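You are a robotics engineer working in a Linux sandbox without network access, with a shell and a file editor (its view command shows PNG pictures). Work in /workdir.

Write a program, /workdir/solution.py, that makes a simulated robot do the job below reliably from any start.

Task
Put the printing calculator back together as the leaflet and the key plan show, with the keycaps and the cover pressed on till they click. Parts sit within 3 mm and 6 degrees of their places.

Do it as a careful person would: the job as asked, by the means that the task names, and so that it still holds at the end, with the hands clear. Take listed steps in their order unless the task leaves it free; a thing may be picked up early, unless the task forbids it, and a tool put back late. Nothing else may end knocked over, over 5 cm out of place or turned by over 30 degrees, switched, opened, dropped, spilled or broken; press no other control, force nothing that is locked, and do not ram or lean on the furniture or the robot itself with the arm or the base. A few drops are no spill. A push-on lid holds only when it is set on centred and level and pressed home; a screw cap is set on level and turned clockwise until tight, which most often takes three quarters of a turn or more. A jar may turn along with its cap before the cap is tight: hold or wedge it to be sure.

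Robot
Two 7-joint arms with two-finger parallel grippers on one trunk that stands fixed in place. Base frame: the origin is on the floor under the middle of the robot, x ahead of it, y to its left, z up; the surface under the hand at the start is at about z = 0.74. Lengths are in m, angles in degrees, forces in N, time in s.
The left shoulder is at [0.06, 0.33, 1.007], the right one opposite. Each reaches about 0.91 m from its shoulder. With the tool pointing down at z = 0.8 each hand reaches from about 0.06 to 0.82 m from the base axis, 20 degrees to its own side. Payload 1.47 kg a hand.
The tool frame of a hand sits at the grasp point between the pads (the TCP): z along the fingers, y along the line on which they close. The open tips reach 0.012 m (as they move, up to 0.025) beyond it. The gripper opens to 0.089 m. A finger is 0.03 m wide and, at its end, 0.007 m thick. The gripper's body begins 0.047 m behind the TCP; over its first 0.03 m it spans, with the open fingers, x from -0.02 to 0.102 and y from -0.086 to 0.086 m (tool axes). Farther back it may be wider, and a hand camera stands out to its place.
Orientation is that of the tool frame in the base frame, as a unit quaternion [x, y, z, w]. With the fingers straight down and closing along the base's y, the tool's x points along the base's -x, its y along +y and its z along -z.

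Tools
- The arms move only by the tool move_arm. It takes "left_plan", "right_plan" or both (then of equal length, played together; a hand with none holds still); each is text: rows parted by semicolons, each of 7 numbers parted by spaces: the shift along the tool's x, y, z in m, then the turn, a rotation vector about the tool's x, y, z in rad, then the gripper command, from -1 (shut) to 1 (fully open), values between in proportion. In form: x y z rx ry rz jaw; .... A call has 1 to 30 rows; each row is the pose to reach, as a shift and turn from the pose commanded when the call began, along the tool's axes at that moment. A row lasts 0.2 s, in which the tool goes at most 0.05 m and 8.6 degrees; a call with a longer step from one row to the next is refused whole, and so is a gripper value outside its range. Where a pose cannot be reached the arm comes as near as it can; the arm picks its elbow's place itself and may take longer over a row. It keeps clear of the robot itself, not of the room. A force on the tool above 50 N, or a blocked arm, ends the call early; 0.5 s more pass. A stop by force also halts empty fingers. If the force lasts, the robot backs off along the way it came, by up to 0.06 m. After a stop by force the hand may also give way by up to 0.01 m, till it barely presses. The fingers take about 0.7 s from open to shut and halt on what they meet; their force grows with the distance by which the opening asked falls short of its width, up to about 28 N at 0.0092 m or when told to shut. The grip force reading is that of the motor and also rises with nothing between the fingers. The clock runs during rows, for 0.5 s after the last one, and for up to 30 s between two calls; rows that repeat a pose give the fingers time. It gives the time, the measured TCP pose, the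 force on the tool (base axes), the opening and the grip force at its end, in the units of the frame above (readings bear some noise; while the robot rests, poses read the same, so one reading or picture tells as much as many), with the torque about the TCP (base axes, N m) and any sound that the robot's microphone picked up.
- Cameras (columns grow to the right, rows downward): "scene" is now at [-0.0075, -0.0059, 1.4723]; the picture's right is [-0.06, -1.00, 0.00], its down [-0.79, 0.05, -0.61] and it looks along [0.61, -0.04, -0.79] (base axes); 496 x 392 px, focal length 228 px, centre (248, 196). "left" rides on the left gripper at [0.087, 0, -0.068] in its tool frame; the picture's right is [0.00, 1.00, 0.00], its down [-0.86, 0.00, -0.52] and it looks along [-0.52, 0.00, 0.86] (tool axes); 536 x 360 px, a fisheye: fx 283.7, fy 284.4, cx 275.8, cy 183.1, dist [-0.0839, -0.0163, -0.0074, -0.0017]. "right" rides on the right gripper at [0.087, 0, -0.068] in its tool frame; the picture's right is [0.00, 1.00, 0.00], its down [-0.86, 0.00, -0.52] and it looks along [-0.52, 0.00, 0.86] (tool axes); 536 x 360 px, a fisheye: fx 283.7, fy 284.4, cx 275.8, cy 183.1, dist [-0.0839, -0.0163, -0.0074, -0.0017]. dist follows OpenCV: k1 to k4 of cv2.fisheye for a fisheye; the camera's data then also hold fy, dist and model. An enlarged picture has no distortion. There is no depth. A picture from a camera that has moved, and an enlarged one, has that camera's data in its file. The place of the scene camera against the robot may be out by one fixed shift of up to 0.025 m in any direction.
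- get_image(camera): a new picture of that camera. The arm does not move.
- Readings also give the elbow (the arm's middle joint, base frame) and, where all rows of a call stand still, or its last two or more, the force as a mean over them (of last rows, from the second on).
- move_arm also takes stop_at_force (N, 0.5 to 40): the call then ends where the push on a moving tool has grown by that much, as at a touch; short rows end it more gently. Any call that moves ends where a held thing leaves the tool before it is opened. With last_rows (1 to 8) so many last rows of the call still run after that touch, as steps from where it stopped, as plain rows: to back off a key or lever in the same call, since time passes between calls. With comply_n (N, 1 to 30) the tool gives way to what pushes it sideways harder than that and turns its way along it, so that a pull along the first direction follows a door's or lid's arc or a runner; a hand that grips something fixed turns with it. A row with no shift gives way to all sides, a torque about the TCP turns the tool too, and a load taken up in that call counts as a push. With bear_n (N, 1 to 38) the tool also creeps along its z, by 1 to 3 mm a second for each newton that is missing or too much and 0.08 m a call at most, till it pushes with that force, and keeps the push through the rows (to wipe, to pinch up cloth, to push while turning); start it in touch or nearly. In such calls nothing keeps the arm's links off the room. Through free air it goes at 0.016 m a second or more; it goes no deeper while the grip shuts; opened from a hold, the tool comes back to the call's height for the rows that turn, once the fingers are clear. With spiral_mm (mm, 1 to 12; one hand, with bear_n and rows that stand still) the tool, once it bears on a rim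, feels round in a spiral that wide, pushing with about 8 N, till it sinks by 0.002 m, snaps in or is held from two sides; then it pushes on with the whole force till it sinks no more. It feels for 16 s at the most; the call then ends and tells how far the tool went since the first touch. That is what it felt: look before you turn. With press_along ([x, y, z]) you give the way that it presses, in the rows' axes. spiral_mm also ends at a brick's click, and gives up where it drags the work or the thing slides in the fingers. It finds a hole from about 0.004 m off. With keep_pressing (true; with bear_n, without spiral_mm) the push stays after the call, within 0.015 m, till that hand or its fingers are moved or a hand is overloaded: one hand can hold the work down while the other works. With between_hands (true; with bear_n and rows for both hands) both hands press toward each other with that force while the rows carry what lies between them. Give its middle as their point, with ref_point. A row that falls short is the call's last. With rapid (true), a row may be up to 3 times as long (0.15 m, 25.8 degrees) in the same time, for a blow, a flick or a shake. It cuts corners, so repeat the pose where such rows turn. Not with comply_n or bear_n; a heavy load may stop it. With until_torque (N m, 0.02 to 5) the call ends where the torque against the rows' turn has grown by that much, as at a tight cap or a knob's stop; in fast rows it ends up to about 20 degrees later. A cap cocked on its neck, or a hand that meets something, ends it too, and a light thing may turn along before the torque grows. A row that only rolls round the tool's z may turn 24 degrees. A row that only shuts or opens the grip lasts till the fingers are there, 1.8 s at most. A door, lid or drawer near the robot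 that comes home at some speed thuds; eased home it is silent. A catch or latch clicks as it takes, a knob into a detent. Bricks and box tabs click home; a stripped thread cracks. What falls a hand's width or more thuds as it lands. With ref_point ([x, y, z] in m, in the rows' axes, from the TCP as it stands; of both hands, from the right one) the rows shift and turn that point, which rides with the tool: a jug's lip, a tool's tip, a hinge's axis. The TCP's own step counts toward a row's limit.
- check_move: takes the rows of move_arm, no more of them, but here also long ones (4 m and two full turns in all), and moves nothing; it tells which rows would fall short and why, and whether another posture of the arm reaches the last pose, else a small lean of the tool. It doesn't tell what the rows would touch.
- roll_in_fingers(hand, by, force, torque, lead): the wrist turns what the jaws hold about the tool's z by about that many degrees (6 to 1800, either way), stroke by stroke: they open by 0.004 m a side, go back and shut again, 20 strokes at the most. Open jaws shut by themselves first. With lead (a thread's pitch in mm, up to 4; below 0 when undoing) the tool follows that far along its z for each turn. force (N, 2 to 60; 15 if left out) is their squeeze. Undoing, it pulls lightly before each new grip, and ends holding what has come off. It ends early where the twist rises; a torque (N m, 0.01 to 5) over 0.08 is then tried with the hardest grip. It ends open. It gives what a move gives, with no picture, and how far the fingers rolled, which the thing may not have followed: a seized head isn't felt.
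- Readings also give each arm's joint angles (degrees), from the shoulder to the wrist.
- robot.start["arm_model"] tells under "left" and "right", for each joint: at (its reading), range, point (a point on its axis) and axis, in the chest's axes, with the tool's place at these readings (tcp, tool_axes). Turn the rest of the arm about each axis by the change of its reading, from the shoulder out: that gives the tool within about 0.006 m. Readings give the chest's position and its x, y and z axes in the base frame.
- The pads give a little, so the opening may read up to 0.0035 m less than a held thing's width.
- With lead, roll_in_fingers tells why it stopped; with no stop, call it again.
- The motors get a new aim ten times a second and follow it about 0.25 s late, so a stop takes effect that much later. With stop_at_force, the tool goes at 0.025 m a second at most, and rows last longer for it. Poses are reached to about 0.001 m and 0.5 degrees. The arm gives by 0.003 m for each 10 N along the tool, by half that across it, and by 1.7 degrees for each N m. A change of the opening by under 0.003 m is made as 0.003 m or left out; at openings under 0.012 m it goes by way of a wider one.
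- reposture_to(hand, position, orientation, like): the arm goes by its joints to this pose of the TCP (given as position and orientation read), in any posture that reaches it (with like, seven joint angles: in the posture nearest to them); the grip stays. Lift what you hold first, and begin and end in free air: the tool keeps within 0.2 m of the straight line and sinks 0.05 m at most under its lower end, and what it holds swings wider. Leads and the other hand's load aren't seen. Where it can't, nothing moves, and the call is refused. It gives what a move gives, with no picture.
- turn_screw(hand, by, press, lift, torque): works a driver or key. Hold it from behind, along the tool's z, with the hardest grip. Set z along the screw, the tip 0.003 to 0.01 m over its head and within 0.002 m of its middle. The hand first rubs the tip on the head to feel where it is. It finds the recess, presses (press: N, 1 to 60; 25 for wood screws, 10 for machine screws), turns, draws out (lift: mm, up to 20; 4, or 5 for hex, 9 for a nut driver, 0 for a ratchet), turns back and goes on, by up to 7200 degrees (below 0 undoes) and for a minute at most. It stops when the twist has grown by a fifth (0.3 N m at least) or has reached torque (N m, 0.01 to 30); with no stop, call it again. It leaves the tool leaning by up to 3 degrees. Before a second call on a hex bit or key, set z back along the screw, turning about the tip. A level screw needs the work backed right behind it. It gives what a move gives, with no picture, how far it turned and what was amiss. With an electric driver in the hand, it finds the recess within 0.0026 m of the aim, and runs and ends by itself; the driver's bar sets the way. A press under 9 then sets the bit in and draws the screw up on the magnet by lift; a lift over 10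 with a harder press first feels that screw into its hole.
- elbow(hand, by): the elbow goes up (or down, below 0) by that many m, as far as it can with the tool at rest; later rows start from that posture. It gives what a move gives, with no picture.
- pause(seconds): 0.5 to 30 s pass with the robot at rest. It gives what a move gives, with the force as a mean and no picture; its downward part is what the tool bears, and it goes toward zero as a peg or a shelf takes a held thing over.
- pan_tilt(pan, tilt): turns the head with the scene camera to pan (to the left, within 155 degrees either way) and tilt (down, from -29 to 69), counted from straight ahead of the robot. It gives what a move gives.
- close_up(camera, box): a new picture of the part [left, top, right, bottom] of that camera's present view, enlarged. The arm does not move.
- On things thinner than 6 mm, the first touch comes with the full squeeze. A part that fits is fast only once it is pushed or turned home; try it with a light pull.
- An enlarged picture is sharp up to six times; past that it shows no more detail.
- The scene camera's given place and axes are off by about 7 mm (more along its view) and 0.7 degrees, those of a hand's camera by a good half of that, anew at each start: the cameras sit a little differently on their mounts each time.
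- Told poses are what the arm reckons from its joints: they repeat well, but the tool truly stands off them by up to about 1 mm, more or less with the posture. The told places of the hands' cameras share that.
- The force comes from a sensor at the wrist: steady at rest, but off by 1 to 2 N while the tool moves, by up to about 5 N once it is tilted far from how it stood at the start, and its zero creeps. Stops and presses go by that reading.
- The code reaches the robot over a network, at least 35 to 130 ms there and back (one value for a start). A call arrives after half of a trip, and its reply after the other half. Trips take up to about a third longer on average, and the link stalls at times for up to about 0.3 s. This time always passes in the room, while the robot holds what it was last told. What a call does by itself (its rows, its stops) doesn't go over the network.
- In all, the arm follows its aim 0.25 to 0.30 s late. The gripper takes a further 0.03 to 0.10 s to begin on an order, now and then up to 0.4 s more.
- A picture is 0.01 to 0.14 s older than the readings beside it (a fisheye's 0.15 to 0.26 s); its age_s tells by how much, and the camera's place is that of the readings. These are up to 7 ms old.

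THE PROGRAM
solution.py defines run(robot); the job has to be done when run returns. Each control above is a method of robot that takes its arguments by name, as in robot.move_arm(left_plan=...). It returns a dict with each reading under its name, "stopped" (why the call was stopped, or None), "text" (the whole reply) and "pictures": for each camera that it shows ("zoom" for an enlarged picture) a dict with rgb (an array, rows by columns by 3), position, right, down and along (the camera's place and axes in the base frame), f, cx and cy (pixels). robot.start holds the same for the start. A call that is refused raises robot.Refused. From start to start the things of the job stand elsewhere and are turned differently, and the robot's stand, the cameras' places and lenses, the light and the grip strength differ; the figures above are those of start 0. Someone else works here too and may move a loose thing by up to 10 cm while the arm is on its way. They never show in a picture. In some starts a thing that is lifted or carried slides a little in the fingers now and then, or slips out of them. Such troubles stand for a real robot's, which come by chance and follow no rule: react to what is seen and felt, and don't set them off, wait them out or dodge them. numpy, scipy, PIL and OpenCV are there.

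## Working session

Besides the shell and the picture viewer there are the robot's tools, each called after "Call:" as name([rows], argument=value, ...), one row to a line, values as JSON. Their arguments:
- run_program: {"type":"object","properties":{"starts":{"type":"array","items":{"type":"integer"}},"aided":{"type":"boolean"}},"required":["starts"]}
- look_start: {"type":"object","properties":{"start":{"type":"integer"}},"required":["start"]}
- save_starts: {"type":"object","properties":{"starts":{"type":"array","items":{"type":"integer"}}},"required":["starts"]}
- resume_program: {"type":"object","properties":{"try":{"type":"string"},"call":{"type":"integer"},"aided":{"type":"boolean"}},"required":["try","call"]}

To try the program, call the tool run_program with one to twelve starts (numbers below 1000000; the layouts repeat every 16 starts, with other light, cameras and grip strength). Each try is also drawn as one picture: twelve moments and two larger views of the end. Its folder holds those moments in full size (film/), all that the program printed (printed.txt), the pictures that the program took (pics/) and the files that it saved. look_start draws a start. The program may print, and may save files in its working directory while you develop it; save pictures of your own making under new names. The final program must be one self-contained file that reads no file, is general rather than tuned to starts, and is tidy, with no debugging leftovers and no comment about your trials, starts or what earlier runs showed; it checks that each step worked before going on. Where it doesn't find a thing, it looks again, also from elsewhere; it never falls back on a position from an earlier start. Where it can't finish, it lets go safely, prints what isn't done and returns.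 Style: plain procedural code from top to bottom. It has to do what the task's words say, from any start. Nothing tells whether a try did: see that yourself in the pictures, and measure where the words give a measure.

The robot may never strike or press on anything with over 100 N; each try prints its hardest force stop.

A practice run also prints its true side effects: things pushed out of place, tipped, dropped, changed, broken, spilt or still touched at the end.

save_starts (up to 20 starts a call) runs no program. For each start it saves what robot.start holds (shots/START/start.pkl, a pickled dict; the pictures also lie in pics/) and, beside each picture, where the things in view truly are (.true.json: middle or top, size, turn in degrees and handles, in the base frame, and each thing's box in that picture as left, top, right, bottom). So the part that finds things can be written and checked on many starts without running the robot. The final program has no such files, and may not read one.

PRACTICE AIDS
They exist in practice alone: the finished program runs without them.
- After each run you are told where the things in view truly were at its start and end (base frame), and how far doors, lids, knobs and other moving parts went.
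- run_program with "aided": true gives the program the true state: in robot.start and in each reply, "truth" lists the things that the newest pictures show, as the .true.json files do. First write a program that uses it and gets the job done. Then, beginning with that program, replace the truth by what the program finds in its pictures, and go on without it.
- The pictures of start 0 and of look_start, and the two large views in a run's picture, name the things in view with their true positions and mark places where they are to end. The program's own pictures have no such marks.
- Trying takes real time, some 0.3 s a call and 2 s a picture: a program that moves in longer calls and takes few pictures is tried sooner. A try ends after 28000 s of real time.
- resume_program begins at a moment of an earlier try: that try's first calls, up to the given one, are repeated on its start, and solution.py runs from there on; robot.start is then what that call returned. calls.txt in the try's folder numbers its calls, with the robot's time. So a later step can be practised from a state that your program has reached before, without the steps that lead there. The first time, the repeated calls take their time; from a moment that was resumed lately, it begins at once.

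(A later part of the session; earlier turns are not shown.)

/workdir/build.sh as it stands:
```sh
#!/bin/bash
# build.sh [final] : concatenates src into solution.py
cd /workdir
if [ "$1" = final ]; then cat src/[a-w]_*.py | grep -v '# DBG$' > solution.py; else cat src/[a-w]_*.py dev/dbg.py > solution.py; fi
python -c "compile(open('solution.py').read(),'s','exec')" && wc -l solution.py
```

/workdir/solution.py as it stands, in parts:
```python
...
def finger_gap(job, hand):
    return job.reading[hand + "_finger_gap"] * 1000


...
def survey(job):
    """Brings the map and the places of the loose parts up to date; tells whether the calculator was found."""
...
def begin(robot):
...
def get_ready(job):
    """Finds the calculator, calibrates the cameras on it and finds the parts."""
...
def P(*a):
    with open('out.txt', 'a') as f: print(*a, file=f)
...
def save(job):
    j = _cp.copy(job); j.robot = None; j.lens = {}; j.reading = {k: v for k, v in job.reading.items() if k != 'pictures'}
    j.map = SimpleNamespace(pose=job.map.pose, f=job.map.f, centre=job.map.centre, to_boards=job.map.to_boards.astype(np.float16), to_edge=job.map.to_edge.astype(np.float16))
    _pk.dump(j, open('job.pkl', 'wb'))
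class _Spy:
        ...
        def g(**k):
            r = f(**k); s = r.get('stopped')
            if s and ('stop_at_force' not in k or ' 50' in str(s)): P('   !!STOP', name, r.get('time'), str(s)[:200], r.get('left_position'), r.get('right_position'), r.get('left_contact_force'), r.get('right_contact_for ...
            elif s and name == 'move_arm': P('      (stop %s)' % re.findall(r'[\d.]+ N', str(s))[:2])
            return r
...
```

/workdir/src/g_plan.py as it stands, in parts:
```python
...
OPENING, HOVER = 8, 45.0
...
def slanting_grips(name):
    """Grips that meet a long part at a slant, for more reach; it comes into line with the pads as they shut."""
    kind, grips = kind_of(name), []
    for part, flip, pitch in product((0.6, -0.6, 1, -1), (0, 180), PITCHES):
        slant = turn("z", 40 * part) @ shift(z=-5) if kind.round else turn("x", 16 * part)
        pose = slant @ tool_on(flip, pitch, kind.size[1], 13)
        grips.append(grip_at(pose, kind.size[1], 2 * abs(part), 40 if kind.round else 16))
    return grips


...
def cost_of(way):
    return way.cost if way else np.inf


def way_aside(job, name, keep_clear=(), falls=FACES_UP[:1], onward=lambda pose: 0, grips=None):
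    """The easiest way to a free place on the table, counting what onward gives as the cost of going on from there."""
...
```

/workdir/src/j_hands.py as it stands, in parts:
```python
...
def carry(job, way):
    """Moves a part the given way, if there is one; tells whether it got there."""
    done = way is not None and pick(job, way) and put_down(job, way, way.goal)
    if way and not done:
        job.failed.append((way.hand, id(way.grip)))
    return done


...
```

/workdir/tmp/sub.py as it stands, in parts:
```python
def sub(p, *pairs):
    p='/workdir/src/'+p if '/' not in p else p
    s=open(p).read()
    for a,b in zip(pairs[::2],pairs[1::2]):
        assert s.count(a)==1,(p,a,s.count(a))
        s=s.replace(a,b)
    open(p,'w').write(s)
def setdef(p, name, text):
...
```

```bash
cd /workdir && cat src/j_hands.py src/k_run.py
```

```text
# ---------------------------------------------------------------- picking up and letting go

def holds_on(job, way):
    return abs(finger_gap(job, way.hand) - way.grip.width) < 2


def lower(job, hand, tool, force, pace=2.0):
    """Lowers the tool to this pose unless it touches something; gives the height by which it stays above it."""
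    arrived = follow(job, hand, [tool], pace=pace, stop_at_force=force)
    short = tool_pose(job, hand)[2, 3] - tool[2, 3]
    if arrived and short > 1.5:
        follow(job, hand, [shift(z=-short) @ tool], pace=pace, stop_at_force=force)
    return tool_pose(job, hand)[2, 3] - tool[2, 3]


def let_go(job, hand, rise=HOVER):
    follow(job, hand, [], min(finger_gap(job, hand) + 6, FULL_GAP))
    follow(job, hand, [shift(z=rise) @ job.aim[hand]], pace=15)


def let_go_here(job, hand):
    """Lowers what the hand holds till it touches something, and lets go."""
    lower(job, hand, shift(z=TABLE - job.aim[hand][2, 3]) @ job.aim[hand], 4, pace=5)
    let_go(job, hand)


def grasp(job, way):
    """Comes down from the hover and shuts the fingers on the thing; tells whether it is between them."""
    hand, tool = way.hand, way.start @ way.grip.pose
    along_pads = unit(np.cross(np.cross(DOWN, tool[:3, 1]), tool[:3, 1]))
    follow(job, hand, [shift(*along_pads * min(kind_of(way.name).size[2] + 10, HOVER)) @ tool], pace=20)
    short = lower(job, hand, tool, 6, pace=5)
    tell(job, hand, "   down short %.1f" % short)  # DBG
    if short < 2:
        follow(job, hand, [], 0)
        way.held = inv(tool_pose(job, hand)) @ way.start
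        way.held[1, 3] = 0
        tell(job, hand, "   shut")  # DBG
        if holds_on(job, way):
            return True
    let_go(job, hand)
    return False


def pick(job, way):
    """Finds the part anew from the hover, takes it and lifts it; tells whether it is held."""
    name, hand, grip = way.name, way.hand, way.grip
    P("   plan", name, hand, "cost %.1f" % way.cost, six(grip.pose), np.round(wrist(job, hand, way.start @ grip.pose)), np.round(wrist(job, hand, way.goal @ grip.pose)), way.goal[:3, 3])  # DBG
    if not go(job, hand, shift(z=HOVER) @ way.start @ grip.pose, grip.gap):
        tell(job, hand, "   GO FAILED", True)  # DBG
        return False
    if not look_again(job, hand, name):
        return False
    start = nearest(alike(name, job.loose[name]), way.start)
    if apart(start, way.start)[1] > 20:
        return False
    way.start = start
    if room(job, start @ grip.pose, grip.gap, obstacles(job, but=name)) < 0 or not grasp(job, way):
        return False
    del job.loose[name]
    follow(job, hand, [shift(z=HOVER) @ job.aim[hand]], pace=15, stop_at_force=12)
    tell(job, hand, "   lifted", job.reading["stopped"])  # DBG
    if job.reading["stopped"]:
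        let_go(job, hand)
    return holds_on(job, way)


def put_down(job, way, pose):
    """Sets the held part down in this pose; tells whether it then shows there."""
    tool = pose @ inv(way.held)
    arrived = any(holds_on(job, way) and go(job, way.hand, shift(z=HOVER) @ tool) for _ in range(2))
    tell(job, way.hand, "   put down", not arrived)  # DBG
    if not holds_on(job, way):
        return False
    if not arrived:
        let_go_here(job, way.hand)
        return False
    follow(job, way.hand, [shift(z=20) @ tool], pace=15)
    lower(job, way.hand, tool, 4, pace=4)
    tell(job, way.hand, "   set down")  # DBG
    let_go(job, way.hand)
    job.loose[way.name] = frame(pose[:3, 3]) @ turn("z", heading(pose)) if kind_of(way.name).round else pose
    return look_again(job, way.hand, way.name)


def carry(job, way):
    """Moves a part the given way, if there is one; tells whether it got there."""
    done = way is not None and pick(job, way) and put_down(job, way, way.goal)
    if way and not done:
        job.failed.append((way.hand, id(way.grip)))
    return done


def measure_held(job, way):
    """Notes how the part sits in the fingers now; tells whether it shows there."""
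    tool, kind = tool_pose(job, way.hand), kind_of(way.name)
    view = close_up(job, way.hand, apply(tool @ way.held, box(kind.size + 20)))
    axes = abs(way.held[:3, :3].T)
    sigma = leeway(way.name, axes @ (3, 1.5, 3), axes @ (1.5, 8, 1.5))
    reaches = (1.4 * kind.grain, 0.8 * kind.grain, 0.7, 0.4)
    best, best_share = None, kind.clear - 0.1
    for x, z in sorted(places_near((0, 0), 9, 3), key=norm):
        start = tool @ shift(x, 0, z) @ way.held
        pose, share = fit([view], start, edges_of(way.name), sigma, reaches)
        if share > best_share:
            best, best_share = pose, share + 0.03
        if share > kind.clear:
            break
    P("   held", way.name, "share %.2f" % (best_share - 0.03), (x, z), "change", best is not None and six(inv(tool) @ best @ inv(way.held) @ shift(*way.held[:3, 3])) - np.r_[way.held[:3, 3], 0, 0, 0])  # DBG
    snap("held " + way.name, view, tool @ way.held if best is None else best, tool)  # DBG
    if best is None:
        return False
    if way.name in STEMS:
        best = fit([view], best, edges_of(way.name) + [edge(CAP_BODY, None, 0.3)], sigma, reaches[1:])[0]
    way.held = inv(tool) @ best
    return True


# ---------------------------------------------------------------- putting a part on the calculator

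# Where to feel for a seat: along the pads, which is how the camera looks and is least sure, and across them.
TRIALS = [(0, 0), (1, 0), (-1, 0), (0, 0.8), (0, -0.8), (2, 0), (-2, 0), (1, -0.8), (-1, 0.8), (1, 0.8), (-1, -0.8),
          (3, 0), (-3, 0), (0, 1.6), (0, -1.6)]


def put_on(job, way):
    """Sets the held part into its seat, feeling for it round the measured place; tells whether it went in."""
    hand, kind = way.hand, kind_of(way.name)
    seat = inv(job.calculator) @ shift(z=-kind.free) @ way.goal

    def tool_for(height, along=0, across=0):
        tool = job.calculator @ shift(z=height) @ seat @ inv(way.held)
        return shift(*along * np.cross(DOWN, tool[:3, 1]) + across * tool[:3, 1]) @ tool

    def measured():
        return (holds_on(job, way) and measure_held(job, way)
                and measure_calculator(job, hand, [(tool_pose(job, hand) @ way.held, box(kind.size))]))

    arrived = go(job, hand, tool_for(kind.rim + 24))
    tell(job, hand, "   arrived", not arrived)  # DBG
    if not (arrived and measured()):
        return False
    follow(job, hand, [tool_for(kind.rim + 4)], pace=5, stop_at_force=6)
    job.heard = ""
    for count, aside in enumerate(TRIALS):
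        if count % 4 == 0 and not measured():
            return False
        follow(job, hand, [tool_for(kind.rim + 2.5, *aside)], pace=10)
        short = lower(job, hand, tool_for(kind.free, *aside), 6)
        tell(job, hand, "   trial %s short %.1f" % (np.array(aside,float), short))  # DBG
        if not holds_on(job, way):
            return False
        if short < 2.3:
            let_go(job, hand, 20)
            return True
        follow(job, hand, [shift(z=3) @ job.aim[hand]], pace=10)
    return False


def clicked(job):
    return "snap" in job.heard or "click" in job.heard


def press(job, name):
    """Presses on the part with the shut fingertips till it clicks; tells whether it did."""
    kind, blocks = kind_of(name), obstacles(job)
    spots = [SEATS[name] @ shift(z=kind.size[2] / 2) @ tool_on(yaw, pitch, 0, 0)
             for yaw in range(0, 360, 90) for pitch in PITCHES[:9]]
    costs = [[strain(job, hand, tool) + cramp(job, tool, 0, blocks) + sum(apart(tool, job.aim[hand])) / 60
              for tool in job.calculator @ spots] for hand in HANDS]
    h, i = np.unravel_index(np.argmin(costs), np.shape(costs))
    hand, above = HANDS[h], job.calculator @ shift(z=kind.free + 9) @ spots[i]
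    distance, angle = apart(above, job.aim[hand])
    arrived = costs[h][i] < np.inf and (follow(job, hand, [], 0) and follow(job, hand, [above], pace=15)
                                        if angle < 15 and distance < 40 else go(job, hand, above, 0))
    if not (arrived and measure_calculator(job, hand, [(job.calculator @ shift(z=kind.free) @ SEATS[name], box(kind.size))])):
        return False
    tool = job.calculator @ spots[i]
    follow(job, hand, [shift(z=kind.free + 6) @ tool], pace=10)
    for force in (20, 30, 40):
        follow(job, hand, [shift(z=-22) @ tool], pace=2, stop_at_force=force)
        tell(job, hand, "   press %d at %.1f" % (force, (tool_pose(job, hand) - tool)[2, 3]))  # DBG
        follow(job, hand, [shift(z=4) @ tool], pace=10)
        if clicked(job):
            break
    follow(job, hand, [shift(z=HOVER) @ tool], pace=20)
    follow(job, hand, [], 40)
    return clicked(job)


def in_seat(job, name, pose):
    seat = job.calculator @ SEATS[name]
    distance, angle = apart(seat, nearest(alike(name, pose), seat))
    return distance < 2.7 and angle < 5.5


def shows_seated(job, hand, name):
    """Whether the hand's camera shows the part in its seat."""
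    kind = kind_of(name)
    if not (hand and measure_calculator(job, hand, [(job.calculator @ SEATS[name], box(kind.size))])):
        return False
    seat = job.calculator @ SEATS[name]
    view = close_up(job, hand, apply(seat, box(kind.size + 16)))
    pose, share = fit([view], seat, edges_of(name), leeway(name, (1, 1, 2), 2), (2.5, 1.5, 0.8, 0.5), calculator_blocks(job))
    P("   seated", name, "share %.2f" % share, six(inv(seat) @ pose))  # DBG
    snap("seated " + name, view, pose, seat)  # DBG
    return share > 0.55 and in_seat(job, name, pose)


def sits_right(job, name):
    """Whether the part shows in its seat, from where the hand is or else from other sides."""
    place = (job.calculator @ SEATS[name])[:3, 3]
    hand = min(HANDS, key=lambda hand: norm(job.aim[hand][:3, 3] - place))
    if norm(job.aim[hand][:3, 3] - place) < 120 and shows_seated(job, hand, name):
        return True
    return any(shows_seated(job, look_down_on(job, place, side), name) for side in SIDES)


# ---------------------------------------------------------------- the job

ATTEMPTS = 10
HANDY_SEAT = 700


def begin(robot):
    job = SimpleNamespace(robot=robot, reading=robot.start, heard="", gap={}, aim={}, shoulder={}, seat={},
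                          mount={camera: np.eye(4) for camera in HANDS + ("scene",)}, lens=dict(robot.start["pictures"]),
                          map=None, calculator=np.eye(4), rest=None, loose={}, fitted=[], failed=[], silent=[])
    for hand in HANDS:
        job.gap[hand] = FULL_GAP
        job.aim[hand] = tool_pose(job, hand)
        job.seat[hand] = inv(job.aim[hand]) @ camera_pose(job.lens[hand])
        job.shoulder[hand] = (np.array(robot.start["chest position"]) + robot.start["arm_model"][hand]["point"][0]) * 1000
    return job


def get_ready(job):
    """Finds the calculator, calibrates the cameras on it and finds the parts."""
    for pan in (0, 0, 15, -15):
        if map_table(job, pan):
            before = job.calculator
            if all(calibrate(job, hand) for hand in HANDS) and calibrate_scene(job, before) and survey(job):
                sweep(job)
                return True
    return False


def seat_distance(job):
    """How far the farthest seat is from the nearer shoulder."""
    return max(min(norm((job.calculator @ seat)[:2, 3] - job.shoulder[hand][:2]) for hand in HANDS) for seat in SEATS.values())


def near(job, blocks, distance):
    """The loose parts within this distance of the blocks, the nearest first."""
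    gaps = {name: distances(apply(pose, lattice(box(kind_of(name).size), 10)), blocks).min() for name, pose in job.loose.items()}
    return sorted((name for name in gaps if gaps[name] < distance), key=gaps.get)


def make_room(job, name, goal=None):
    """Moves away one of the parts that lie close to this one, or to its goal; tells whether it did."""
    size, poses = kind_of(name).size, [pose for pose in (job.loose[name], goal) if pose is not None]
    for other in near(job, [(pose, box(size)) for pose in poses], 55):
        way = other != name and way_aside(job, other, [(pose, box(size + 100)) for pose in poses])
        if way:
            return carry(job, way)
    return False


def lay_aside(job, name, keep_clear=()):
    """Takes a part to a free place, or a neighbour if that is in the way; tells whether the part has gone there."""
    way = way_aside(job, name, keep_clear) if name in job.loose else None
    if name in job.loose and not way:
        make_room(job, name)
    return carry(job, way)


def best_lane(job):
    """Where the calculator can be drawn nearer with the fewest parts in its way: the pull and the blocks that it sweeps."""
    lanes = []
    for aside in (0, 0.4, -0.4, 0.8, -0.8, 1.5, -1.5):
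        pull = np.array([-1, aside, 0]) * max(seat_distance(job) - HANDY_SEAT, 60)
        swept = [(shift(*pull * part) @ job.calculator, CASE) for part in np.linspace(0.2, 1, 5)]
        if (shows(job.map, job.map.to_edge, apply(swept[-1][0], CASE * (1, 1, 0))).min() > 15
                and all(distances(apply(pose, lattice(corners, 10)), swept).min() > 10 for pose, corners in rest_blocks(job))):
            lanes.append((len(near(job, swept, 22)) + 5 * abs(aside), pull, swept))
    return lanes and min(lanes, key=lambda lane: lane[0])[1:]


def draw_near(job, pull, swept):
    """Clears the lane and pulls the calculator along it by its cartridge holder or a fork."""
    P("draw near", pull, near(job, swept, 22))  # DBG
    if not all(lay_aside(job, name, swept) for name in near(job, swept, 22)):
        return
    way = min((plan(job, name, job.calculator @ at, job.calculator @ at) for name, at in HANDLES.items()), key=cost_of)
    if not (way and go(job, way.hand, shift(z=HOVER) @ way.start @ way.grip.pose, way.grip.gap)
            and measure_calculator(job, way.hand)):
        return
    way.start = job.calculator @ HANDLES[way.name]
    if grasp(job, way):
        follow(job, way.hand, [shift(*pull) @ job.aim[way.hand]], pace=5, stop_at_force=20)
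        tell(job, way.hand, "   pulled by " + way.name)  # DBG
        follow(job, way.hand, [tool_pose(job, way.hand)])
        let_go(job, way.hand)


def supposing(job, **changes):
    return SimpleNamespace(**{**vars(job), **changes})


def grip_cost(job, name, pose, fitted):
    """How hard it would be to hold the part in this pose, with just these parts on the calculator and none about."""
    return cost_of(plan(supposing(job, fitted=fitted, loose={}), name, pose, pose))


def earlier(name):
    return list(SEATS)[:list(SEATS).index(name)]


def too_far(job):
    """Whether the calculator stands so far off that a seat, or a part that lies behind it, is hard to get at."""
    drawn = supposing(job, calculator=shift(-200) @ job.calculator)
    return (any(grip_cost(job, name, job.calculator @ shift(z=kind_of(name).free) @ seat, earlier(name)) > 10
                for name, seat in SEATS.items() if seat_distance(job) > HANDY_SEAT)
            or any(grip_cost(drawn, name, pose, []) < np.inf == grip_cost(job, name, pose, [])
                   for name, pose in job.loose.items() if pose[0, 3] > max(job.calculator[0, 3], HANDY_SEAT)))


def hemmed_in(job, name):
    """Whether the parts that go on the calculator before this one would keep the fingers from it."""
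    return grip_cost(job, name, job.loose[name], earlier(name)) > grip_cost(job, name, job.loose[name], []) + 3


def prepare(job):
    """Brings the calculator within reach, and takes away the parts that lie too close to it."""
    for _ in range(ATTEMPTS):
        lane = too_far(job) and best_lane(job)
        if lane:
            draw_near(job, *lane)
        elif all(lay_aside(job, name) for name in [name for name in job.loose if hemmed_in(job, name)]):
            return
        survey(job)


def way_to_better(job, name, present):
    """A way to lay the part where going on to its seat costs clearly less than at present."""
    def onward(place):
        cost = cost_of(way_to_seat(job, name, place))
        return cost if cost < present - 3 else np.inf

    if tumbled(name, job.loose[name]):
        return aloft(name, job.loose[name]) and way_out(job, name) or way_upright(job, name)
    return way_aside(job, name, onward=onward)


def choose_way(job, name):
    """The way to the seat, after the part or others have been laid better where that is needed."""
    for _ in range(6):
        pose = job.loose[name]
        direct = None if tumbled(name, pose) else way_to_seat(job, name, pose)
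        aside = None if cost_of(direct) < 7 else way_to_better(job, name, cost_of(direct))
        if cost_of(direct) >= 7: P("   direct", cost_of(direct), "aside", cost_of(aside), "tumbled", tumbled(name, pose))  # DBG
        if direct and not aside:
            return direct
        aside = aside or way_out(job, name)
        if aside:
            moved = carry(job, aside)
        else:
            wished = way_to_better(supposing(job, loose={name: pose}), name, np.inf)
            moved = make_room(job, name, wished and wished.goal)
        if not moved:
            break
    return None


def press_home(job, name):
    """Presses the part till it clicks, if it is one that does; tells whether it sits right."""
    if kind_of(name).clicks and not press(job, name) and not (survey(job) and press(job, name)):
        job.silent.append(name)
    return sits_right(job, name) or kind_of(name).clicks and clicked(job)


def fit_part(job, name):
    """Takes the part to its seat, presses it home if it is to click, and checks it; tells whether it is done."""
    job.heard = ""
    for attempt in range(ATTEMPTS):
        P("=====", name, attempt, job.reading["time"])  # DBG
        if (attempt or name not in job.loose) and not survey(job):
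            continue
        for search in (search_calculator, sweep):
            if name not in job.loose:
                search(job)
        if name not in job.loose:
            return False
        if in_seat(job, name, job.loose[name]):
            del job.loose[name]
            if press_home(job, name):
                return True
            continue
        way = choose_way(job, name)
        if not way:
            continue
        if pick(job, way):
            if not put_on(job, way):
                put_down(job, way, way.start)
            elif press_home(job, name):
                return True
        P("   FAILED", name)  # DBG
        job.failed.append((way.hand, id(way.grip)))
    return False


def assemble(job):
    """Fits the parts in their order, and looks at the end whether those in sight are all still in their seats."""
    for _ in range(2):
        for name in SEATS:
            if name not in job.fitted:
                if not fit_part(job, name):
                    return
                job.fitted.append(name)
        P("===== final check", job.reading["time"])  # DBG
        job.fitted = [name for name in SEATS if name in ("platen", "cartridge") or sits_right(job, name)]
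        if len(job.fitted) == len(SEATS):
            return


def run(robot):
    job = begin(robot)
    try:
        if get_ready(job):
            P("loose", {n: p[:3, 3].round().tolist() + [round(heading(p))] for n, p in job.loose.items()})  # DBG
            save(job)  # DBG
            prepare(job)
            assemble(job)
    except robot.Refused as refusal:
        print("The robot refused a move:", refusal)
    for hand in HANDS:
        if job.gap[hand] == 0 and finger_gap(job, hand) > 5:
            let_go_here(job, hand)
        park(job, hand)
    undone = [name for name in SEATS if name not in job.fitted]
    print("Not fitted: " + ", ".join(undone) if undone else "All parts are in their seats.")
    if job.silent:
        print("No click heard from: " + ", ".join(job.silent))
```

```bash
cd /workdir && cat src/e_see.py
```

```text
# ---------------------------------------------------------------- finding things in pictures

PALETTE = {"wood": (145, 100, 56), "white": (205, 185, 145), "grey": (112, 118, 105), "slate": (65, 68, 64),
           "black": (38, 35, 29), "purple": (85, 42, 85), "red": (190, 75, 32), "blue": (42, 70, 118)}


def tones(rgb):
    r, g, b = np.moveaxis(np.log(np.asarray(rgb, np.float32) + 8), -1, 0)
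    return np.stack([g / 0.3, (b - r) / 0.17, (g - (r + b) / 2) / 0.15], -1)


def colour_maps(image):
    """For each colour of the palette, how much each pixel shows it, with the table's wood as the white balance."""
    lit = image[::3, ::3][image[::3, ::3, 0] > 25]
    wood = WOOD
    if len(lit):
        warmth = tones(lit)[:, 1]
        wood = np.median(lit[warmth < np.percentile(warmth, 15) + 0.7], axis=0)
    seen = tones(image * np.float32(WOOD / wood))
    likeness = np.array([(1 + ((seen - tones(rgb)) ** 2).sum(-1) / 4) ** -3 for rgb in PALETTE.values()])
    likeness /= likeness.sum(0)
    return dict(zip(PALETTE, likeness), ground=likeness[0])


def covered(view, blocks):
    """The pixels that the blocks cover."""
    mask = np.zeros(view.image.shape[:2], np.uint8)
    for pose, corners in blocks:
        cv2.fillConvexPoly(mask, cv2.convexHull(pixels(view, corners, pose).astype(np.int32)), 1)
    return mask > 0


def distance_map(mask):
    return cv2.distanceTransform((~mask).astype(np.uint8), cv2.DIST_L2, 5)


def grown(mask, by):
    return distance_map(mask) <= by


def shrunk(mask, by):
    return distance_map(~mask) > by


def known_parts(job):
    return {**job.loose, **{name: job.calculator @ SEATS[name] for name in job.fitted}}


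def clutter_maps(job, view, name):
    """Colour maps for a part that may lie on anything: all but its main colour is ground, and its likes are blanked."""
    maps, scale = colour_maps(view.image), view.f / (view.pose[2, 3] - TABLE)
    colours = kind_of(name).looks[0][0]
    main, *lesser = colours.split()
    likes = [(pose, box(kind_of(other).size)) for other, pose in known_parts(job).items()
             if kind_of(other).looks[0][0] == colours]
    blank = covered(view, likes + view.gripper) | grown(shrunk(maps["wood"] > 0.5, 8 * scale), 9 * scale)
    maps = {colour: picture * ~blank * (colour not in lesser) for colour, picture in maps.items()}
    return {**maps, "ground": 1 - maps[main]}


def shows(view, picture, points):
    """The values of a map of the view at these points; 0 outside it."""
    spots = pixels(view, points)
    return sample(picture, spots) * ((spots > 0) & (spots < picture.shape[::-1])).all(-1)


def spot(views, name, places, lifts=(0,), most=1):
    """The likeliest poses, with their scores, of a thing of this kind near one of the places (x, y).

    lifts are the heights above the table at which it may lie.
    """
    kind = kind_of(name)
    x, y, z = kind.size / 2
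    centres = np.vstack([np.c_[places, np.full(len(places), TABLE + lift + z)] for lift in lifts])
    if name != "rest":
        centres = centres[shows(views[0], views[0].colours["wood"], centres) < 0.8]
    if not len(centres):
        return []
    yaws = np.arange(0, kind.period, min(7.5, 200 * kind.grain / norm(kind.size[:2])))
    scores = np.zeros((len(yaws), len(centres)))
    for view in views:
        looks = [(sum(view.colours[colour] for colour in colours.split()), points) for colours, points in kind.looks]
        for score, yaw in zip(scores, yaws):
            shares = [shows(view, picture, centres[:, None] + apply(turn("z", yaw), points)).mean(1) for picture, points in looks]
            if z:
                around = [apply(turn("z", yaw), rim(x + 2 * kind.grain, y + 2 * kind.grain, at)) for at in (-z, z)]
                shares.append(shows(view, view.colours["ground"], centres[:, None, None] + around).max(1).mean(1))
            score += np.prod(np.add(shares, 0.05), axis=0) / len(views)
    found = []
    while len(found) < most and scores.max() > 0.1:
        i, j = np.unravel_index(scores.argmax(), scores.shape)
        found.append((scores[i, j], shift(*centres[j]) @ turn("z", yaws[i])))
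        scores[:, norm(centres - centres[j], axis=1) < max(1.9 * y, x)] = 0
    return found


def places_near(centre, radius, grain):
    steps = np.arange(-radius, radius + 0.1, grain)
    return grid(centre[0] + steps, centre[1] + steps, 0)[:, :2]


def hidden(eye, points, blocks):
    """Which points lie behind one of the blocks, each given as its pose and its corners."""
    behind = np.zeros(len(points), bool)
    for pose, corners in blocks:
        start, end = apply(inv(pose), points), apply(inv(pose), eye)
        low, high = (corners.min(0) - 0.6 - start) / (end - start), (corners.max(0) + 0.6 - start) / (end - start)
        enter, leave = np.minimum(low, high).max(1), np.maximum(low, high).min(1)
        behind |= (enter < leave) & (enter > 0) & (enter < 1)
    return behind


def outline(view, pose, shape):
    """Points along the outline of a shape as the view shows it, and the outward directions in the picture."""
    spots = pixels(view, shape.points, pose)
    order = np.arange(len(spots)) if shape.flat else cv2.convexHull(spots.astype(np.float32), returnPoints=False).ravel()
    order = np.r_[order, order[0]]
    sides = np.diff(spots[order], axis=0)
    lengths = norm(sides, axis=1) + 1e-9
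    run = np.r_[0, np.cumsum(lengths)]
    at = np.arange(2, run[-1], max(4, run[-1] / 400))
    side = np.searchsorted(run, at) - 1
    part = ((at - run[side]) / lengths[side])[:, None]
    points = shape.points[order[side]] * (1 - part) + shape.points[order[side + 1]] * part
    return points, np.c_[sides[side, 1], -sides[side, 0]] / lengths[side, None]


def find_edges(view, pose, shapes, reach, blocks):
    """For points on the shapes' outlines, the strongest fitting edge within reach in the picture."""
    found = []
    for shape in shapes:
        points, outward = outline(view, pose, shape)
        spots = pixels(view, points, pose)
        scale = view.f / np.maximum(apply(inv(view.pose) @ pose, points)[:, 2], 10)
        span = np.maximum(reach * scale, 2.5)[:, None]
        keep = ((spots > span) & (spots < view.image.shape[1::-1] - span)).all(1)
        in_front = [*blocks, *view.gripper, *((pose, own) for own in shape.behind)]
        keep[keep] = ~hidden(view.pose[:3, 3], apply(pose, points[keep]), in_front)
        if not keep.any():
            continue
        points, outward, spots, scale, span = points[keep], outward[keep], spots[keep], scale[keep], span[keep]
        across = np.linspace(-1, 1, int(np.clip(4 * span.max(), 11, 161)) | 1)
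        offsets = span * across
        profile = sample(view.image, spots[:, None] + offsets[..., None] * outward[:, None])
        slope = np.gradient(profile, axis=1) / (span[..., None] * (across[1] - across[0]))
        strength = norm(slope, axis=2) if shape.step is None else -slope @ unit(shape.step)
        best = (strength * (1 - 0.4 * across ** 2)).argmax(1)[:, None]
        peak = np.take_along_axis(strength, best, 1)
        share = np.clip(strength - 0.6 * peak, 0, None) * (abs(offsets - np.take_along_axis(offsets, best, 1)) < 2) + 1e-9
        at = spots + outward * ((share * offsets).sum(1) / share.sum(1))[:, None]
        clear = (peak[:, 0] > 2) & (best[:, 0] > 0) & (best[:, 0] < len(across) - 1)
        found.append((points, at, outward, shape.weight * clear * np.clip(peak[:, 0] / 12, 0.2, 1), scale))
    return [np.concatenate(column) for column in zip(*found)]


def misses(sightings, pose):
    """By how many pixels the outlines' points lie outside the edges that were found for them."""
    return np.concatenate([((pixels(view, points, pose) - at) * outward).sum(1) for view, points, at, outward, *_ in sightings])


def fit(views, pose, shapes, sigma, reaches, blocks=()):
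    """Refines a pose till the shapes' outlines lie on the views' edges; also gives the share of them that does.

    sigma tells how far the pose may be off, along and about its own axes.
    """
    prior, trust = pose, np.array(sigma, float) ** -2
    for reach in reaches:
        sightings = [(view, *found) for view in views if (found := find_edges(view, pose, shapes, reach, blocks))]
        if sum(np.count_nonzero(weight) for *_, weight, _ in sightings) < 8:
            return pose, 0.0
        weight, scale = np.hstack([sighting[4:] for sighting in sightings])
        for tolerance in (0.5, 0.5, 0.2, 0.2, 0.2):
            miss = misses(sightings, pose)
            slope = np.stack([misses(sightings, pose @ twist(step)) - miss for step in np.eye(6) * 0.01], 1) / 0.01
            noise = np.maximum(reach * scale * tolerance, 0.7)
            count = weight / (1 + (miss / noise) ** 2) ** 2 / noise ** 2 / 10
            pull = slope.T @ (count * miss) + trust * untwist(inv(prior) @ pose)
            pose = pose @ twist(-np.linalg.solve(slope.T @ (count[:, None] * slope) + np.diag(trust), pull))
    return pose, np.mean((weight > 0) & (abs(miss) < np.maximum(1.2, 0.3 * scale)))


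def leeway(name, along, about):
    """A sigma for fit, with no turn about the axis of a round part."""
    return np.r_[np.ones(3) * along, np.array([0.001 if kind_of(name).round else 1, 1, 1]) * about]


def face_picture(outlines):
    ink = np.zeros((280, 280), np.uint8)
    cv2.fillPoly(ink, [np.round(points[:, :2] * 20 + 139.5).astype(np.int32) for points in outlines], 255)
    return cv2.GaussianBlur(cv2.resize(ink, (56, 56), interpolation=cv2.INTER_AREA).astype(np.float32), (0, 0), 1)


FACES = {key: face_picture(legend_outlines(key) + [RED_BAR.points[[0, 2, 6, 4]]]) for key in LEGENDS}
FACES["socket"] = face_picture([box(6.5)[[0, 2, 6, 4]]])


def facing(view, pose):
    """How squarely the view sees the top of the part in this pose: from 1 to -1, where it sees the underside."""
    return unit(view.pose[:3, 3] - pose[:3, 3]) @ pose[:3, 2]


def read_key(view, pose):
    """The likeness, the legend (or "socket") and the full pose of the cap whose outline fits this pose."""
    if facing(view, pose) < 0:
        pose = pose @ turn("x", 180)
    steps = np.arange(-7.375, 7.5, 0.25)
    label = np.stack(np.broadcast_arrays(steps, steps[:, None], 7.7), -1)
    readings = []
    for yaw in (0, 90, 180, 270):
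        ink = -sample(view.image, pixels(view, label, pose @ turn("z", yaw)))[..., 1]
        readings += [(cv2.matchTemplate(ink, picture, cv2.TM_CCOEFF_NORMED).max(), key, yaw) for key, picture in FACES.items()]
    likeness, key, yaw = max(readings)
    if DEBUG: DEBUG.append(sorted(readings)[-2:])  # DBG
    return likeness, key, pose @ turn("z", yaw) @ turn("x", 180 * (key == "socket"))


NEARBY = (3, 3, 2, 0.3, 0.3, 1)


def fit_calculator(job, view, pose, sigma, reaches, blocks=()):
    """Fits the calculator, with the cover and the caps that are on it by now."""
    shapes = CALCULATOR_EDGES + [edge(STEM + (x, y, 0), LIGHTER) for key, (x, y) in STEMS.items() if key not in job.fitted]
    shapes += [] if "cover" in job.fitted else [BAY]
    for name in job.fitted:
        marks = edges_of(name) if name in STEMS else edges_of(name)[1:] if name == "cover" else []
        shapes += [edge(apply(SEATS[name], shape.points), shape.step, 0.3, shape.flat) for shape in marks]
    own = [(pose @ inv(job.calculator) @ at, corners) for at, corners in calculator_blocks(job)]
    return fit([view], pose, shapes, sigma, reaches, own + list(blocks))


def find_calculator(job, view, places):
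    """The calculator's pose, if the view shows it standing near one of the places."""
    best, best_share = None, 0.6
    for _, guess in spot([view], "calculator", places):
        for start in sorted(places_near((0, 0), 20, 10), key=norm):
            pose, share = fit_calculator(job, view, guess @ shift(*start), (10, 10, 10, 0.7, 0.7, 3), (7, 4, 2, 1, 0.6))
            if share > best_share:
                best, best_share = pose, share
            if share > 0.8:
                break
    P("   calculator found", best_share)  # DBG
    return best
```

```bash
cd /workdir && cat src/i_look.py; cat dev/dbg.py; cat tmp/sub.py
```

```text
# ---------------------------------------------------------------- looking with the hand cameras

# The sides from which a hand looks at a place: its lean away from the shoulder and the angle of its last joint.
SIDES = ((0.6, 0), (0.3, 100), (0.3, -100), (0, 0))


def lookout(job, hand, target, distance, lean, spin):
    """The tool pose from which the hand's camera has the target in its middle; None if the arm can't get there."""
    outward = unit(np.r_[(target - job.shoulder[hand])[:2], 0])
    tool = shift(*target)
    for _ in range(3):
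        tool = tool_at(job, hand, tool[:3, 3], DOWN + lean * outward, spin)
        tool = shift(*target - apply(tool @ job.seat[hand], (0, 0, distance))) @ tool
    clear = job.map is None or room(job, tool, FULL_GAP, obstacles(job)) > 15
    return tool if clear and reaches(job, hand, tool) else None


def calculator_view(job, hand):
    view = close_up(job, hand, apply(job.calculator, block(-110, 110, -145, 145, 30, 30)))
    view.colours = colour_maps(view.image)
    return view


def measure_calculator(job, hand, blocks=()):
    """Refines the calculator's pose from where the hand is; tells whether it stands about where it was."""
    view = close_up(job, hand, apply(job.calculator, block(-80, 80, -120, 58, 30, 45)))
    for start in sorted(product((0, -4, 4), repeat=3), key=norm):
        pose, share = fit_calculator(job, view, job.calculator @ shift(*start), NEARBY, (4, 2, 1, 0.6, 0.4), blocks)
        if share > 0.45 or not any(start): P("   calc share %.2f" % share, "change", six(inv(job.calculator) @ pose), *[start][:any(start)])  # DBG
        if not any(start): snap("calc", view, pose)  # DBG
        if share > 0.45:
            job.calculator = pose
            return True
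    return False


def calibrate(job, hand):
    """Works out how the hand's camera sits on its mount from views of the calculator; tells whether they agree."""
    target = apply(job.calculator, (0, -25, 35))
    tools = [lookout(job, hand, target, distance, lean, spin)
             for spin, distance, lean in product(range(-120, 121, 30), (205, 330), (0.15, 0.55, 1.0))]
    tools = [tool for tool in tools if tool is not None]
    chosen = [0] if tools else []
    while 0 < len(chosen) < min(6, len(tools)):
        chosen.append(np.argmax([min(np.dot(apart(tool, tools[i]), (0.4, 1)) for i in chosen) for tool in tools]))
    sightings = []
    for i in sorted(chosen):
        if go(job, hand, tools[i], FULL_GAP):
            view = calculator_view(job, hand)
            pose = find_calculator(job, view, places_near(job.calculator[:2, 3], 50, 5))
            if pose is not None:
                job.calculator = pose
                sightings.append((view.told, inv(view.pose) @ pose))
    if len(sightings) < 3:
        return False

    def misfits(guess):
        standing = on_table(*guess[6:9]) @ shift(z=guess[9])
        seen = [untwist(inv(standing) @ told @ twist(guess[:6]) @ pose) / (0.6, 0.6, 0.6, 0.2, 0.2, 0.15)
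                for told, pose in sightings]
        return np.r_[np.ravel(seen), guess[:6] / (5, 5, 9, 0.5, 0.5, 0.5), guess[9] / 0.2]

    solution = least_squares(misfits, np.r_[np.zeros(6), job.calculator[:2, 3], heading(job.calculator), 0])
    P("calibrated", hand, len(tools), len(sightings), solution.x, abs(solution.fun).max(), solution.fun[:-7].reshape(-1, 6).std(0))  # DBG
    if abs(solution.fun).max() > 6:
        return False
    job.mount[hand], job.calculator = twist(solution.x[:6]), on_table(*solution.x[6:9])
    return True


def calibrate_scene(job, before):
    """Shifts the scene camera's place till it shows the calculator where the hands have found it.

    It must still stand where that camera showed it before.
    """
    picture_table(job, 0)
    view = calculator_view(job, "scene")
    seen = find_calculator(job, view, places_near(job.calculator[:2, 3], 60, 5))
    P("scene sees", seen is not None and (six(seen), six(before)))  # DBG
    if seen is None or apart(seen, job.calculator)[1] > 3 or norm((seen - before)[:2, 3]) > 15:
        return False
    job.mount["scene"] = inv(view.told) @ job.calculator @ inv(seen) @ view.pose
    P("scene mount", six(job.mount["scene"]))  # DBG
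    return True


def fit_on_table(job, view, name, guess, within):
    """The pose of a part that lies on the table or the rest near the guess, and the share of its outlines that shows."""
    kind = kind_of(name)
    view.colours = colour_maps(view.image)
    found = spot([view], name, places_near(guess[:2, 3], within, kind.grain))
    P("   spotted", found and found[0][0])  # DBG
    upright = [pose @ turn("z", yaw) for score, pose in found if score > 0.25 for yaw in (0, 90)]
    fallen = [pose @ shift(z=(size_in(name, fall) - kind.size)[2] / 2) @ fall for pose in upright for fall in kind.falls]
    groups = [([guess], 0.7, 0.3, 0.03), (upright, 0.7, 0.3, 0), (fallen, 0.7, 0.3, -0.05), ([guess] + upright, 8, 12, -0.08)]
    best, best_share, best_score = guess, 0, 0
    for starts, height, tilt, bonus in groups:
        for start in starts if best_score < 1 + bonus else ():
            up = abs(start[2, :3]).round()
            sigma = leeway(name, np.where(up, height, 8), np.where(up, 10, tilt))
            pose, share = fit([view], start, kind.edges, sigma, (3 * kind.grain, 1.5 * kind.grain, 1.5, 0.8, 0.5), obstacles(job))
            score = share + bonus - 0.1 * (name == "cartridge" and facing(view, pose) < 0.2)
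            if score > best_score:
                best, best_share, best_score = pose, share, score
    return best, best_share


def fit_anywhere(job, views, name, guess, within):
    """The same for a part that may lie on anything and at any tilt; a single view can only refine the guess."""
    kind, blocks = kind_of(name), obstacles(job)
    body, *marks = kind.edges
    starts = [guess]
    if len(views) > 1:
        for view in views:
            view.colours = clutter_maps(job, view, name)
        turns = ANY_TURNS if kind.falls is FALLS else [turn("z", yaw) @ fall for yaw in range(0, 180, 30) for fall in FACES_UP[:1] + kind.falls]
        rough = [edge(body.points, PURPLER if name == "cartridge" else None)] + marks * (name != "cartridge")
        for score, pose in spot(views, name, places_near(guess[:2, 3], within, kind.grain), range(0, 64, 4)):
            P("   spotted", score)  # DBG
            starts += [fit(views, pose @ way, rough, leeway(name, 8, 30), (9, 6, 4, 3), blocks)[0] for way in turns if score > 0.25]
    best, best_share, best_score = guess, 0, 0
    for start in starts:
        sigma = leeway(name, 8, 10) if len(views) > 1 else leeway(name, 2, 3)
        pose, share = fit(views, start, [edge(body.points)] + marks, sigma, (2.5, 1.5, 0.8, 0.5), blocks)
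        score = share - 0.1 * (name == "cartridge" and max(facing(view, pose) for view in views) < 0.2)
        if score > best_score and all(apart(pose, other)[0] > 10 for other in known_parts(job).values()):
            best, best_share, best_score = pose, share, score
    return best, best_share


def identify_cap(job, views, name, pose, guess):
    """The name and the full pose of the cap whose outline fits this pose, and whether its legend shows.

    What the views leave open is taken from the guess. A cap that has fallen over counts as the next missing one
    till it is upright again; the name is None if this may be no cap at all.
    """
    likeness, key, pose = max((read_key(view, pose) for view in views), key=lambda reading: reading[0])
    P("   read", key, "%.2f" % likeness, "facing", np.array([facing(view, pose) for view in views]))  # DBG
    on_side = abs(pose[2, 2]) < 0.7
    legible = likeness + 0.2 * (key == name) + 0.12 * on_side > 0.85
    if legible and key in STEMS and pose[2, 2] > 0.7:
        return key, pose, True
    if not (legible and key in STEMS):
        overs = (0,) if legible else (0, 180)
        pose = nearest([pose @ turn("z", yaw) @ turn("x", over) for yaw in range(0, 360, 90) for over in overs], guess)
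    distance, angle = apart(pose, guess)
    if legible or name in STEMS and distance < 10 and angle < 20 or len(views) > 1 and on_side:
        return name if name in STEMS else next(key for key in missing(job) if key in STEMS), pose, False
    return None, pose, False


def locate(job, views, name, guess, within):
    """Notes the loose part of this kind that the views show near the guess; gives its own name, or None.

    From several views together it is also found where it lies on something.
    """
    if len(views) > 1 or aloft(name, guess):
        pose, share = fit_anywhere(job, views, name, guess, within)
    else:
        pose, share = fit_on_table(job, views[0], name, guess, within)
    P("   located", name, len(views), "share %.2f" % share, six(pose), "off", (pose - guess)[:3, 3], "up", pose[2, :3])  # DBG
    for view in views: snap("locate " + name, view, pose, guess)  # DBG
    legible = False
    if kind_of(name) is KINDS["cap"]:
        name, pose, legible = identify_cap(job, views, name, pose, guess)
    elif name == "cartridge" and all(abs(facing(view, pose)) < 0.2 for view in views):
        pose = nearest([pose, pose @ turn("x", 180), pose @ turn("y", 180), pose @ turn("z", 180)], guess)
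    enough = 0.45 if legible else 0.52 if name == "platen" and len(views) == 1 else 0.6
    if name is None or name in job.fitted or share < enough:
        return None
    job.loose[name] = pose
    return name


def part_view(job, hand, name, guess, within):
    span = norm(kind_of(name).size[:2]) / 2 + within + 25
    return close_up(job, hand, block(-span, span, -span, span, 0, 0) + guess[:3, 3])


def look_again(job, hand, name):
    """Finds a known part anew from where the hand is; tells whether it is still there."""
    guess = job.loose.pop(name)
    return locate(job, [part_view(job, hand, name, guess, 8)], name, guess, 8) == name


def look_down_on(job, point, side=SIDES[0]):
    """Brings a hand's camera over the point, unless one is there already; gives that hand, or None."""
    hands = sorted(HANDS, key=lambda hand: norm((point - job.shoulder[hand])[:2]))
    for hand in hands if side == SIDES[0] else ():
        camera = job.aim[hand] @ job.seat[hand]
        aside = apply(inv(camera), point)
        if norm((camera[:3, 3] - point)[:2]) < 90 and 170 < aside[2] < 260 and norm(aside[:2]) < 80:
            return hand
    for lean, hand in product(sorted((0, 0.25, 0.55, 0.8, 1.1), key=lambda lean: abs(lean - side[0])), hands):
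        tool = lookout(job, hand, point, 215, lean, side[1])
        if tool is not None and go(job, hand, tool, FULL_GAP):
            return hand
    return None


def inspect(job, name, guess):
    """Notes the part that lies near the guess, if it shows from one side or else from all sides together."""
    views = []
    for side in SIDES:
        hand = look_down_on(job, guess[:3, 3], side)
        if hand:
            views.append(part_view(job, hand, name, guess, 20))
            if aloft(name, guess):
                measure_calculator(job, hand, [(guess, box(kind_of(name).size))])
            elif locate(job, views[-1:], name, guess, 20):
                return
    if len(views) > 1:
        locate(job, views, name, guess, 20)


def missing(job):
    return [name for name in SEATS if name not in job.fitted and name not in job.loose]


def missing_kinds(job):
    kinds = ["cap" if name in STEMS else name for name in missing(job)]
    return [kind for kind in ("cover", "roll", "cartridge", "platen", "cap") if kind in kinds]


def survey(job):
    """Brings the map and the places of the loose parts up to date; tells whether the calculator was found."""
    top = map_table(job, 0) or map_table(job, 15) or map_table(job, -15)
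    if not top:
        return False
    known, job.loose = job.loose, {}
    leads = []
    for name, pose in leads_in(top, top.islands, missing_kinds(job)):
        same = [other for other in known if kind_of(other) is kind_of(name) and norm((known[other] - pose)[:2, 3]) < 7
                and (name == "cap" or abs((heading(known[other]) - heading(pose) + 90) % 180 - 90) < 15)]
        if same:
            job.loose[same[0]] = known.pop(same[0])
        else:
            leads.append((name, pose))
    leads += known.items()
    P("survey: kept", list(job.loose), "leads", [(n, p[:2, 3].round().tolist()) for n, p in leads])  # DBG
    snap_map(job, top)  # DBG
    here = np.array([300, -600])
    while leads:
        name, pose = leads.pop(np.argmin([norm(pose[:2, 3] - here) + 500 * (pose[1, 3] > 0) for _, pose in leads]))
        here = pose[:2, 3]
        if name in missing(job) + missing_kinds(job):
            inspect(job, name, pose)
    job.map.to_boards = distance_map(top.boards & ~grown(covered(top, loose_blocks(job)), 6))
    return True


def search_calculator(job):
    """Looks on top of the calculator, from side after side, till no part is missing."""
    for side in SIDES:
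        hand = missing(job) and look_down_on(job, apply(job.calculator, (0, 0, 40)), side)
        if hand:
            view = calculator_view(job, hand)
            for kind in missing_kinds(job):
                view.colours = clutter_maps(job, view, kind)
                places = apply(job.calculator, lattice(CASE * (1, 1, 0), KINDS[kind].grain))[::2, :2]
                leads = spot([view], kind, places, (35,), most=5)
                P("   on calculator", kind, [(round(s, 2), apply(inv(job.calculator), p[:3, 3]).round().tolist()) for s, p in leads])  # DBG
                snap("search", view, job.calculator)  # DBG
                for score, pose in leads:
                    if score > 0.4 and kind in missing_kinds(job):
                        inspect(job, kind, pose)


def sweep(job):
    """Goes over the table with the hand cameras, from behind the calculator on, till no part is missing."""
    places = grid(range(320, 900, 180), range(-630, 631, 180), TABLE)
    places = places[shows(job.map, job.map.to_edge, places) > 0]
    for place in sorted(places, key=lambda place: norm(place - job.calculator[:3, 3] - (150, 0, 0))):
        hand = missing(job) and look_down_on(job, place + (0, 0, 40))
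        if hand:
            view = close_up(job, hand, block(-170, 170, -170, 170, 0, 0) + place)
            top = top_view([view], place[:2] - 170, place[:2] + 170)
            bare = (shows(job.map, job.map.to_edge, top.ground) > 0) & (shows(job.map, job.map.to_boards, top.ground) > 0)
            known = calculator_blocks(job) + loose_blocks(job) + view.gripper
            leads = leads_in(top, top.seen & bare & ~covered(top, known), missing_kinds(job))
            P("   sweep", place, [(n, p[:2, 3].round().tolist()) for n, p in leads])  # DBG
            snap("sweep", view, shift(*place))  # DBG
            for kind, pose in leads:
                if kind in missing_kinds(job):
                    inspect(job, kind, pose)


import pickle as _pk, time as _tm, os as _os, copy as _cp
np.set_printoptions(precision=2, suppress=True, linewidth=200, legacy='1.25')
DEBUG = []
_N = [0]
VERBOSE = False
def P(*a):
    with open('out.txt', 'a') as f: print(*a, file=f)
def six(T): return np.round(untwist(T), 2)
def tell(job, h, tag='', text=False):
    r = job.reading
    P(tag, h[0], 't', r['time'], 'err', np.round((tool_pose(job, h) - job.aim[h])[:3, 3], 2), '%.2f' % apart(tool_pose(job, h), job.aim[h])[1], 'F', r[h + '_contact_force'], 'gap', r[h + '_finger_gap'], 'STOP' if r['stopped'] else '', 'REACH' if 'out of reach' in r['text'] else '', job.heard[-40:], 'q', np.round(r[h + '_joint angles']).astype(int).tolist() if VERBOSE else '')
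    if text: P('      AT', tool_pose(job, h)[:3, 3], r[h + '_joint angles'], r['stopped'], r['text'][:300].replace('\n', ' | '))
def _jpg(im): return cv2.imencode('.jpg', np.clip(im + 0.5, 0, 255).astype(np.uint8)[..., ::-1], [cv2.IMWRITE_JPEG_QUALITY, 96, cv2.IMWRITE_JPEG_SAMPLING_FACTOR, cv2.IMWRITE_JPEG_SAMPLING_FACTOR_444])[1]
def snap(tag, view, pose, extra=None):
    _N[0] += 1
    P('      [#%d %s]' % (_N[0], tag))
    with open('views.pkl', 'ab') as f: _pk.dump(dict(n=_N[0], tag=tag, jpg=_jpg(view.image), vpose=view.pose, f=view.f, centre=view.centre, pose=pose, extra=extra), f)
def snap_map(job, top): snap('map', top, job.calculator, dict(job.loose))
def save(job):
    j = _cp.copy(job); j.robot = None; j.lens = {}; j.reading = {k: v for k, v in job.reading.items() if k != 'pictures'}
    j.map = SimpleNamespace(pose=job.map.pose, f=job.map.f, centre=job.map.centre, to_boards=job.map.to_boards.astype(np.float16), to_edge=job.map.to_edge.astype(np.float16))
    _pk.dump(j, open('job.pkl', 'wb'))
class _Spy:
    def __init__(self, robot): self._r = robot; self.start = robot.start; self.Refused = robot.Refused
    def __getattr__(self, name):
        f = getattr(self._r, name)
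        def g(**k):
            r = f(**k); s = r.get('stopped')
            if s and ('stop_at_force' not in k or ' 50' in str(s)): P('   !!STOP', name, r.get('time'), str(s)[:200], r.get('left_position'), r.get('right_position'), r.get('left_contact_force'), r.get('right_contact_force'))
            elif s and name == 'move_arm': P('      (stop %s)' % re.findall(r'[\d.]+ N', str(s))[:2])
            return r
        return g
import re
_run = run
def run(robot): return _run(_Spy(robot))
def sub(p, *pairs):
    p='/workdir/src/'+p if '/' not in p else p
    s=open(p).read()
    for a,b in zip(pairs[::2],pairs[1::2]):
        assert s.count(a)==1,(p,a,s.count(a))
        s=s.replace(a,b)
    open(p,'w').write(s)
def setdef(p, name, text):
    import re
    p='/workdir/src/'+p
    s=open(p).read()
    m=re.search(r'^(@cache\n)?def %s\(.*?(?=\n\n\n|\n*\Z)'%name,s,re.S|re.M)
    assert m,(p,name)
    s=s[:m.start()]+text.strip('\n')+s[m.end():]
    open(p,'w').write(s)
```

```bash
cd /workdir
python - <<'E'
import sys; sys.path.insert(0,'tmp')
from sub import *
setdef('g_plan.py','grip_at','''
def grip_at(pose, width, cost=0.0, opening=OPENING, play=2):
    """A way to hold a part: the tool's pose in the part's frame, the width between the pads, and their gap before.

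    The shut pads may stand wider by play.
    """
    return SimpleNamespace(pose=pose, width=width, cost=cost, gap=width + opening, play=play)
''')
sub('g_plan.py','''for more reach; it comes into line with the pads as they shut."""''','''for more reach."""''',
 '40 if kind.round else 16))','40 if kind.round else 16, play=6))')
sub('j_hands.py','return abs(finger_gap(job, way.hand) - way.grip.width) < 2','return -2 < finger_gap(job, way.hand) - way.grip.width < way.grip.play')
E
cat > dev/x22.py <<'E'


def _test(robot):
    job = begin(robot)
    get_ready(job); save(job)
    for name in ("cover",):
        for k in range(3):
            grips = [g for g in slanting_grips(name) if (g.cost > 1.9) == (k < 2)]
            way = way_aside(job, name, grips=grips)
            P("===== slant", name, cost_of(way))
            P("   carried", carry(job, way))
            if name not in job.loose: survey(job)
def run(robot): return _test(_Spy(robot))
E
./build.sh && cat dev/x22.py >> solution.py
```

```text
1819 solution.py
```

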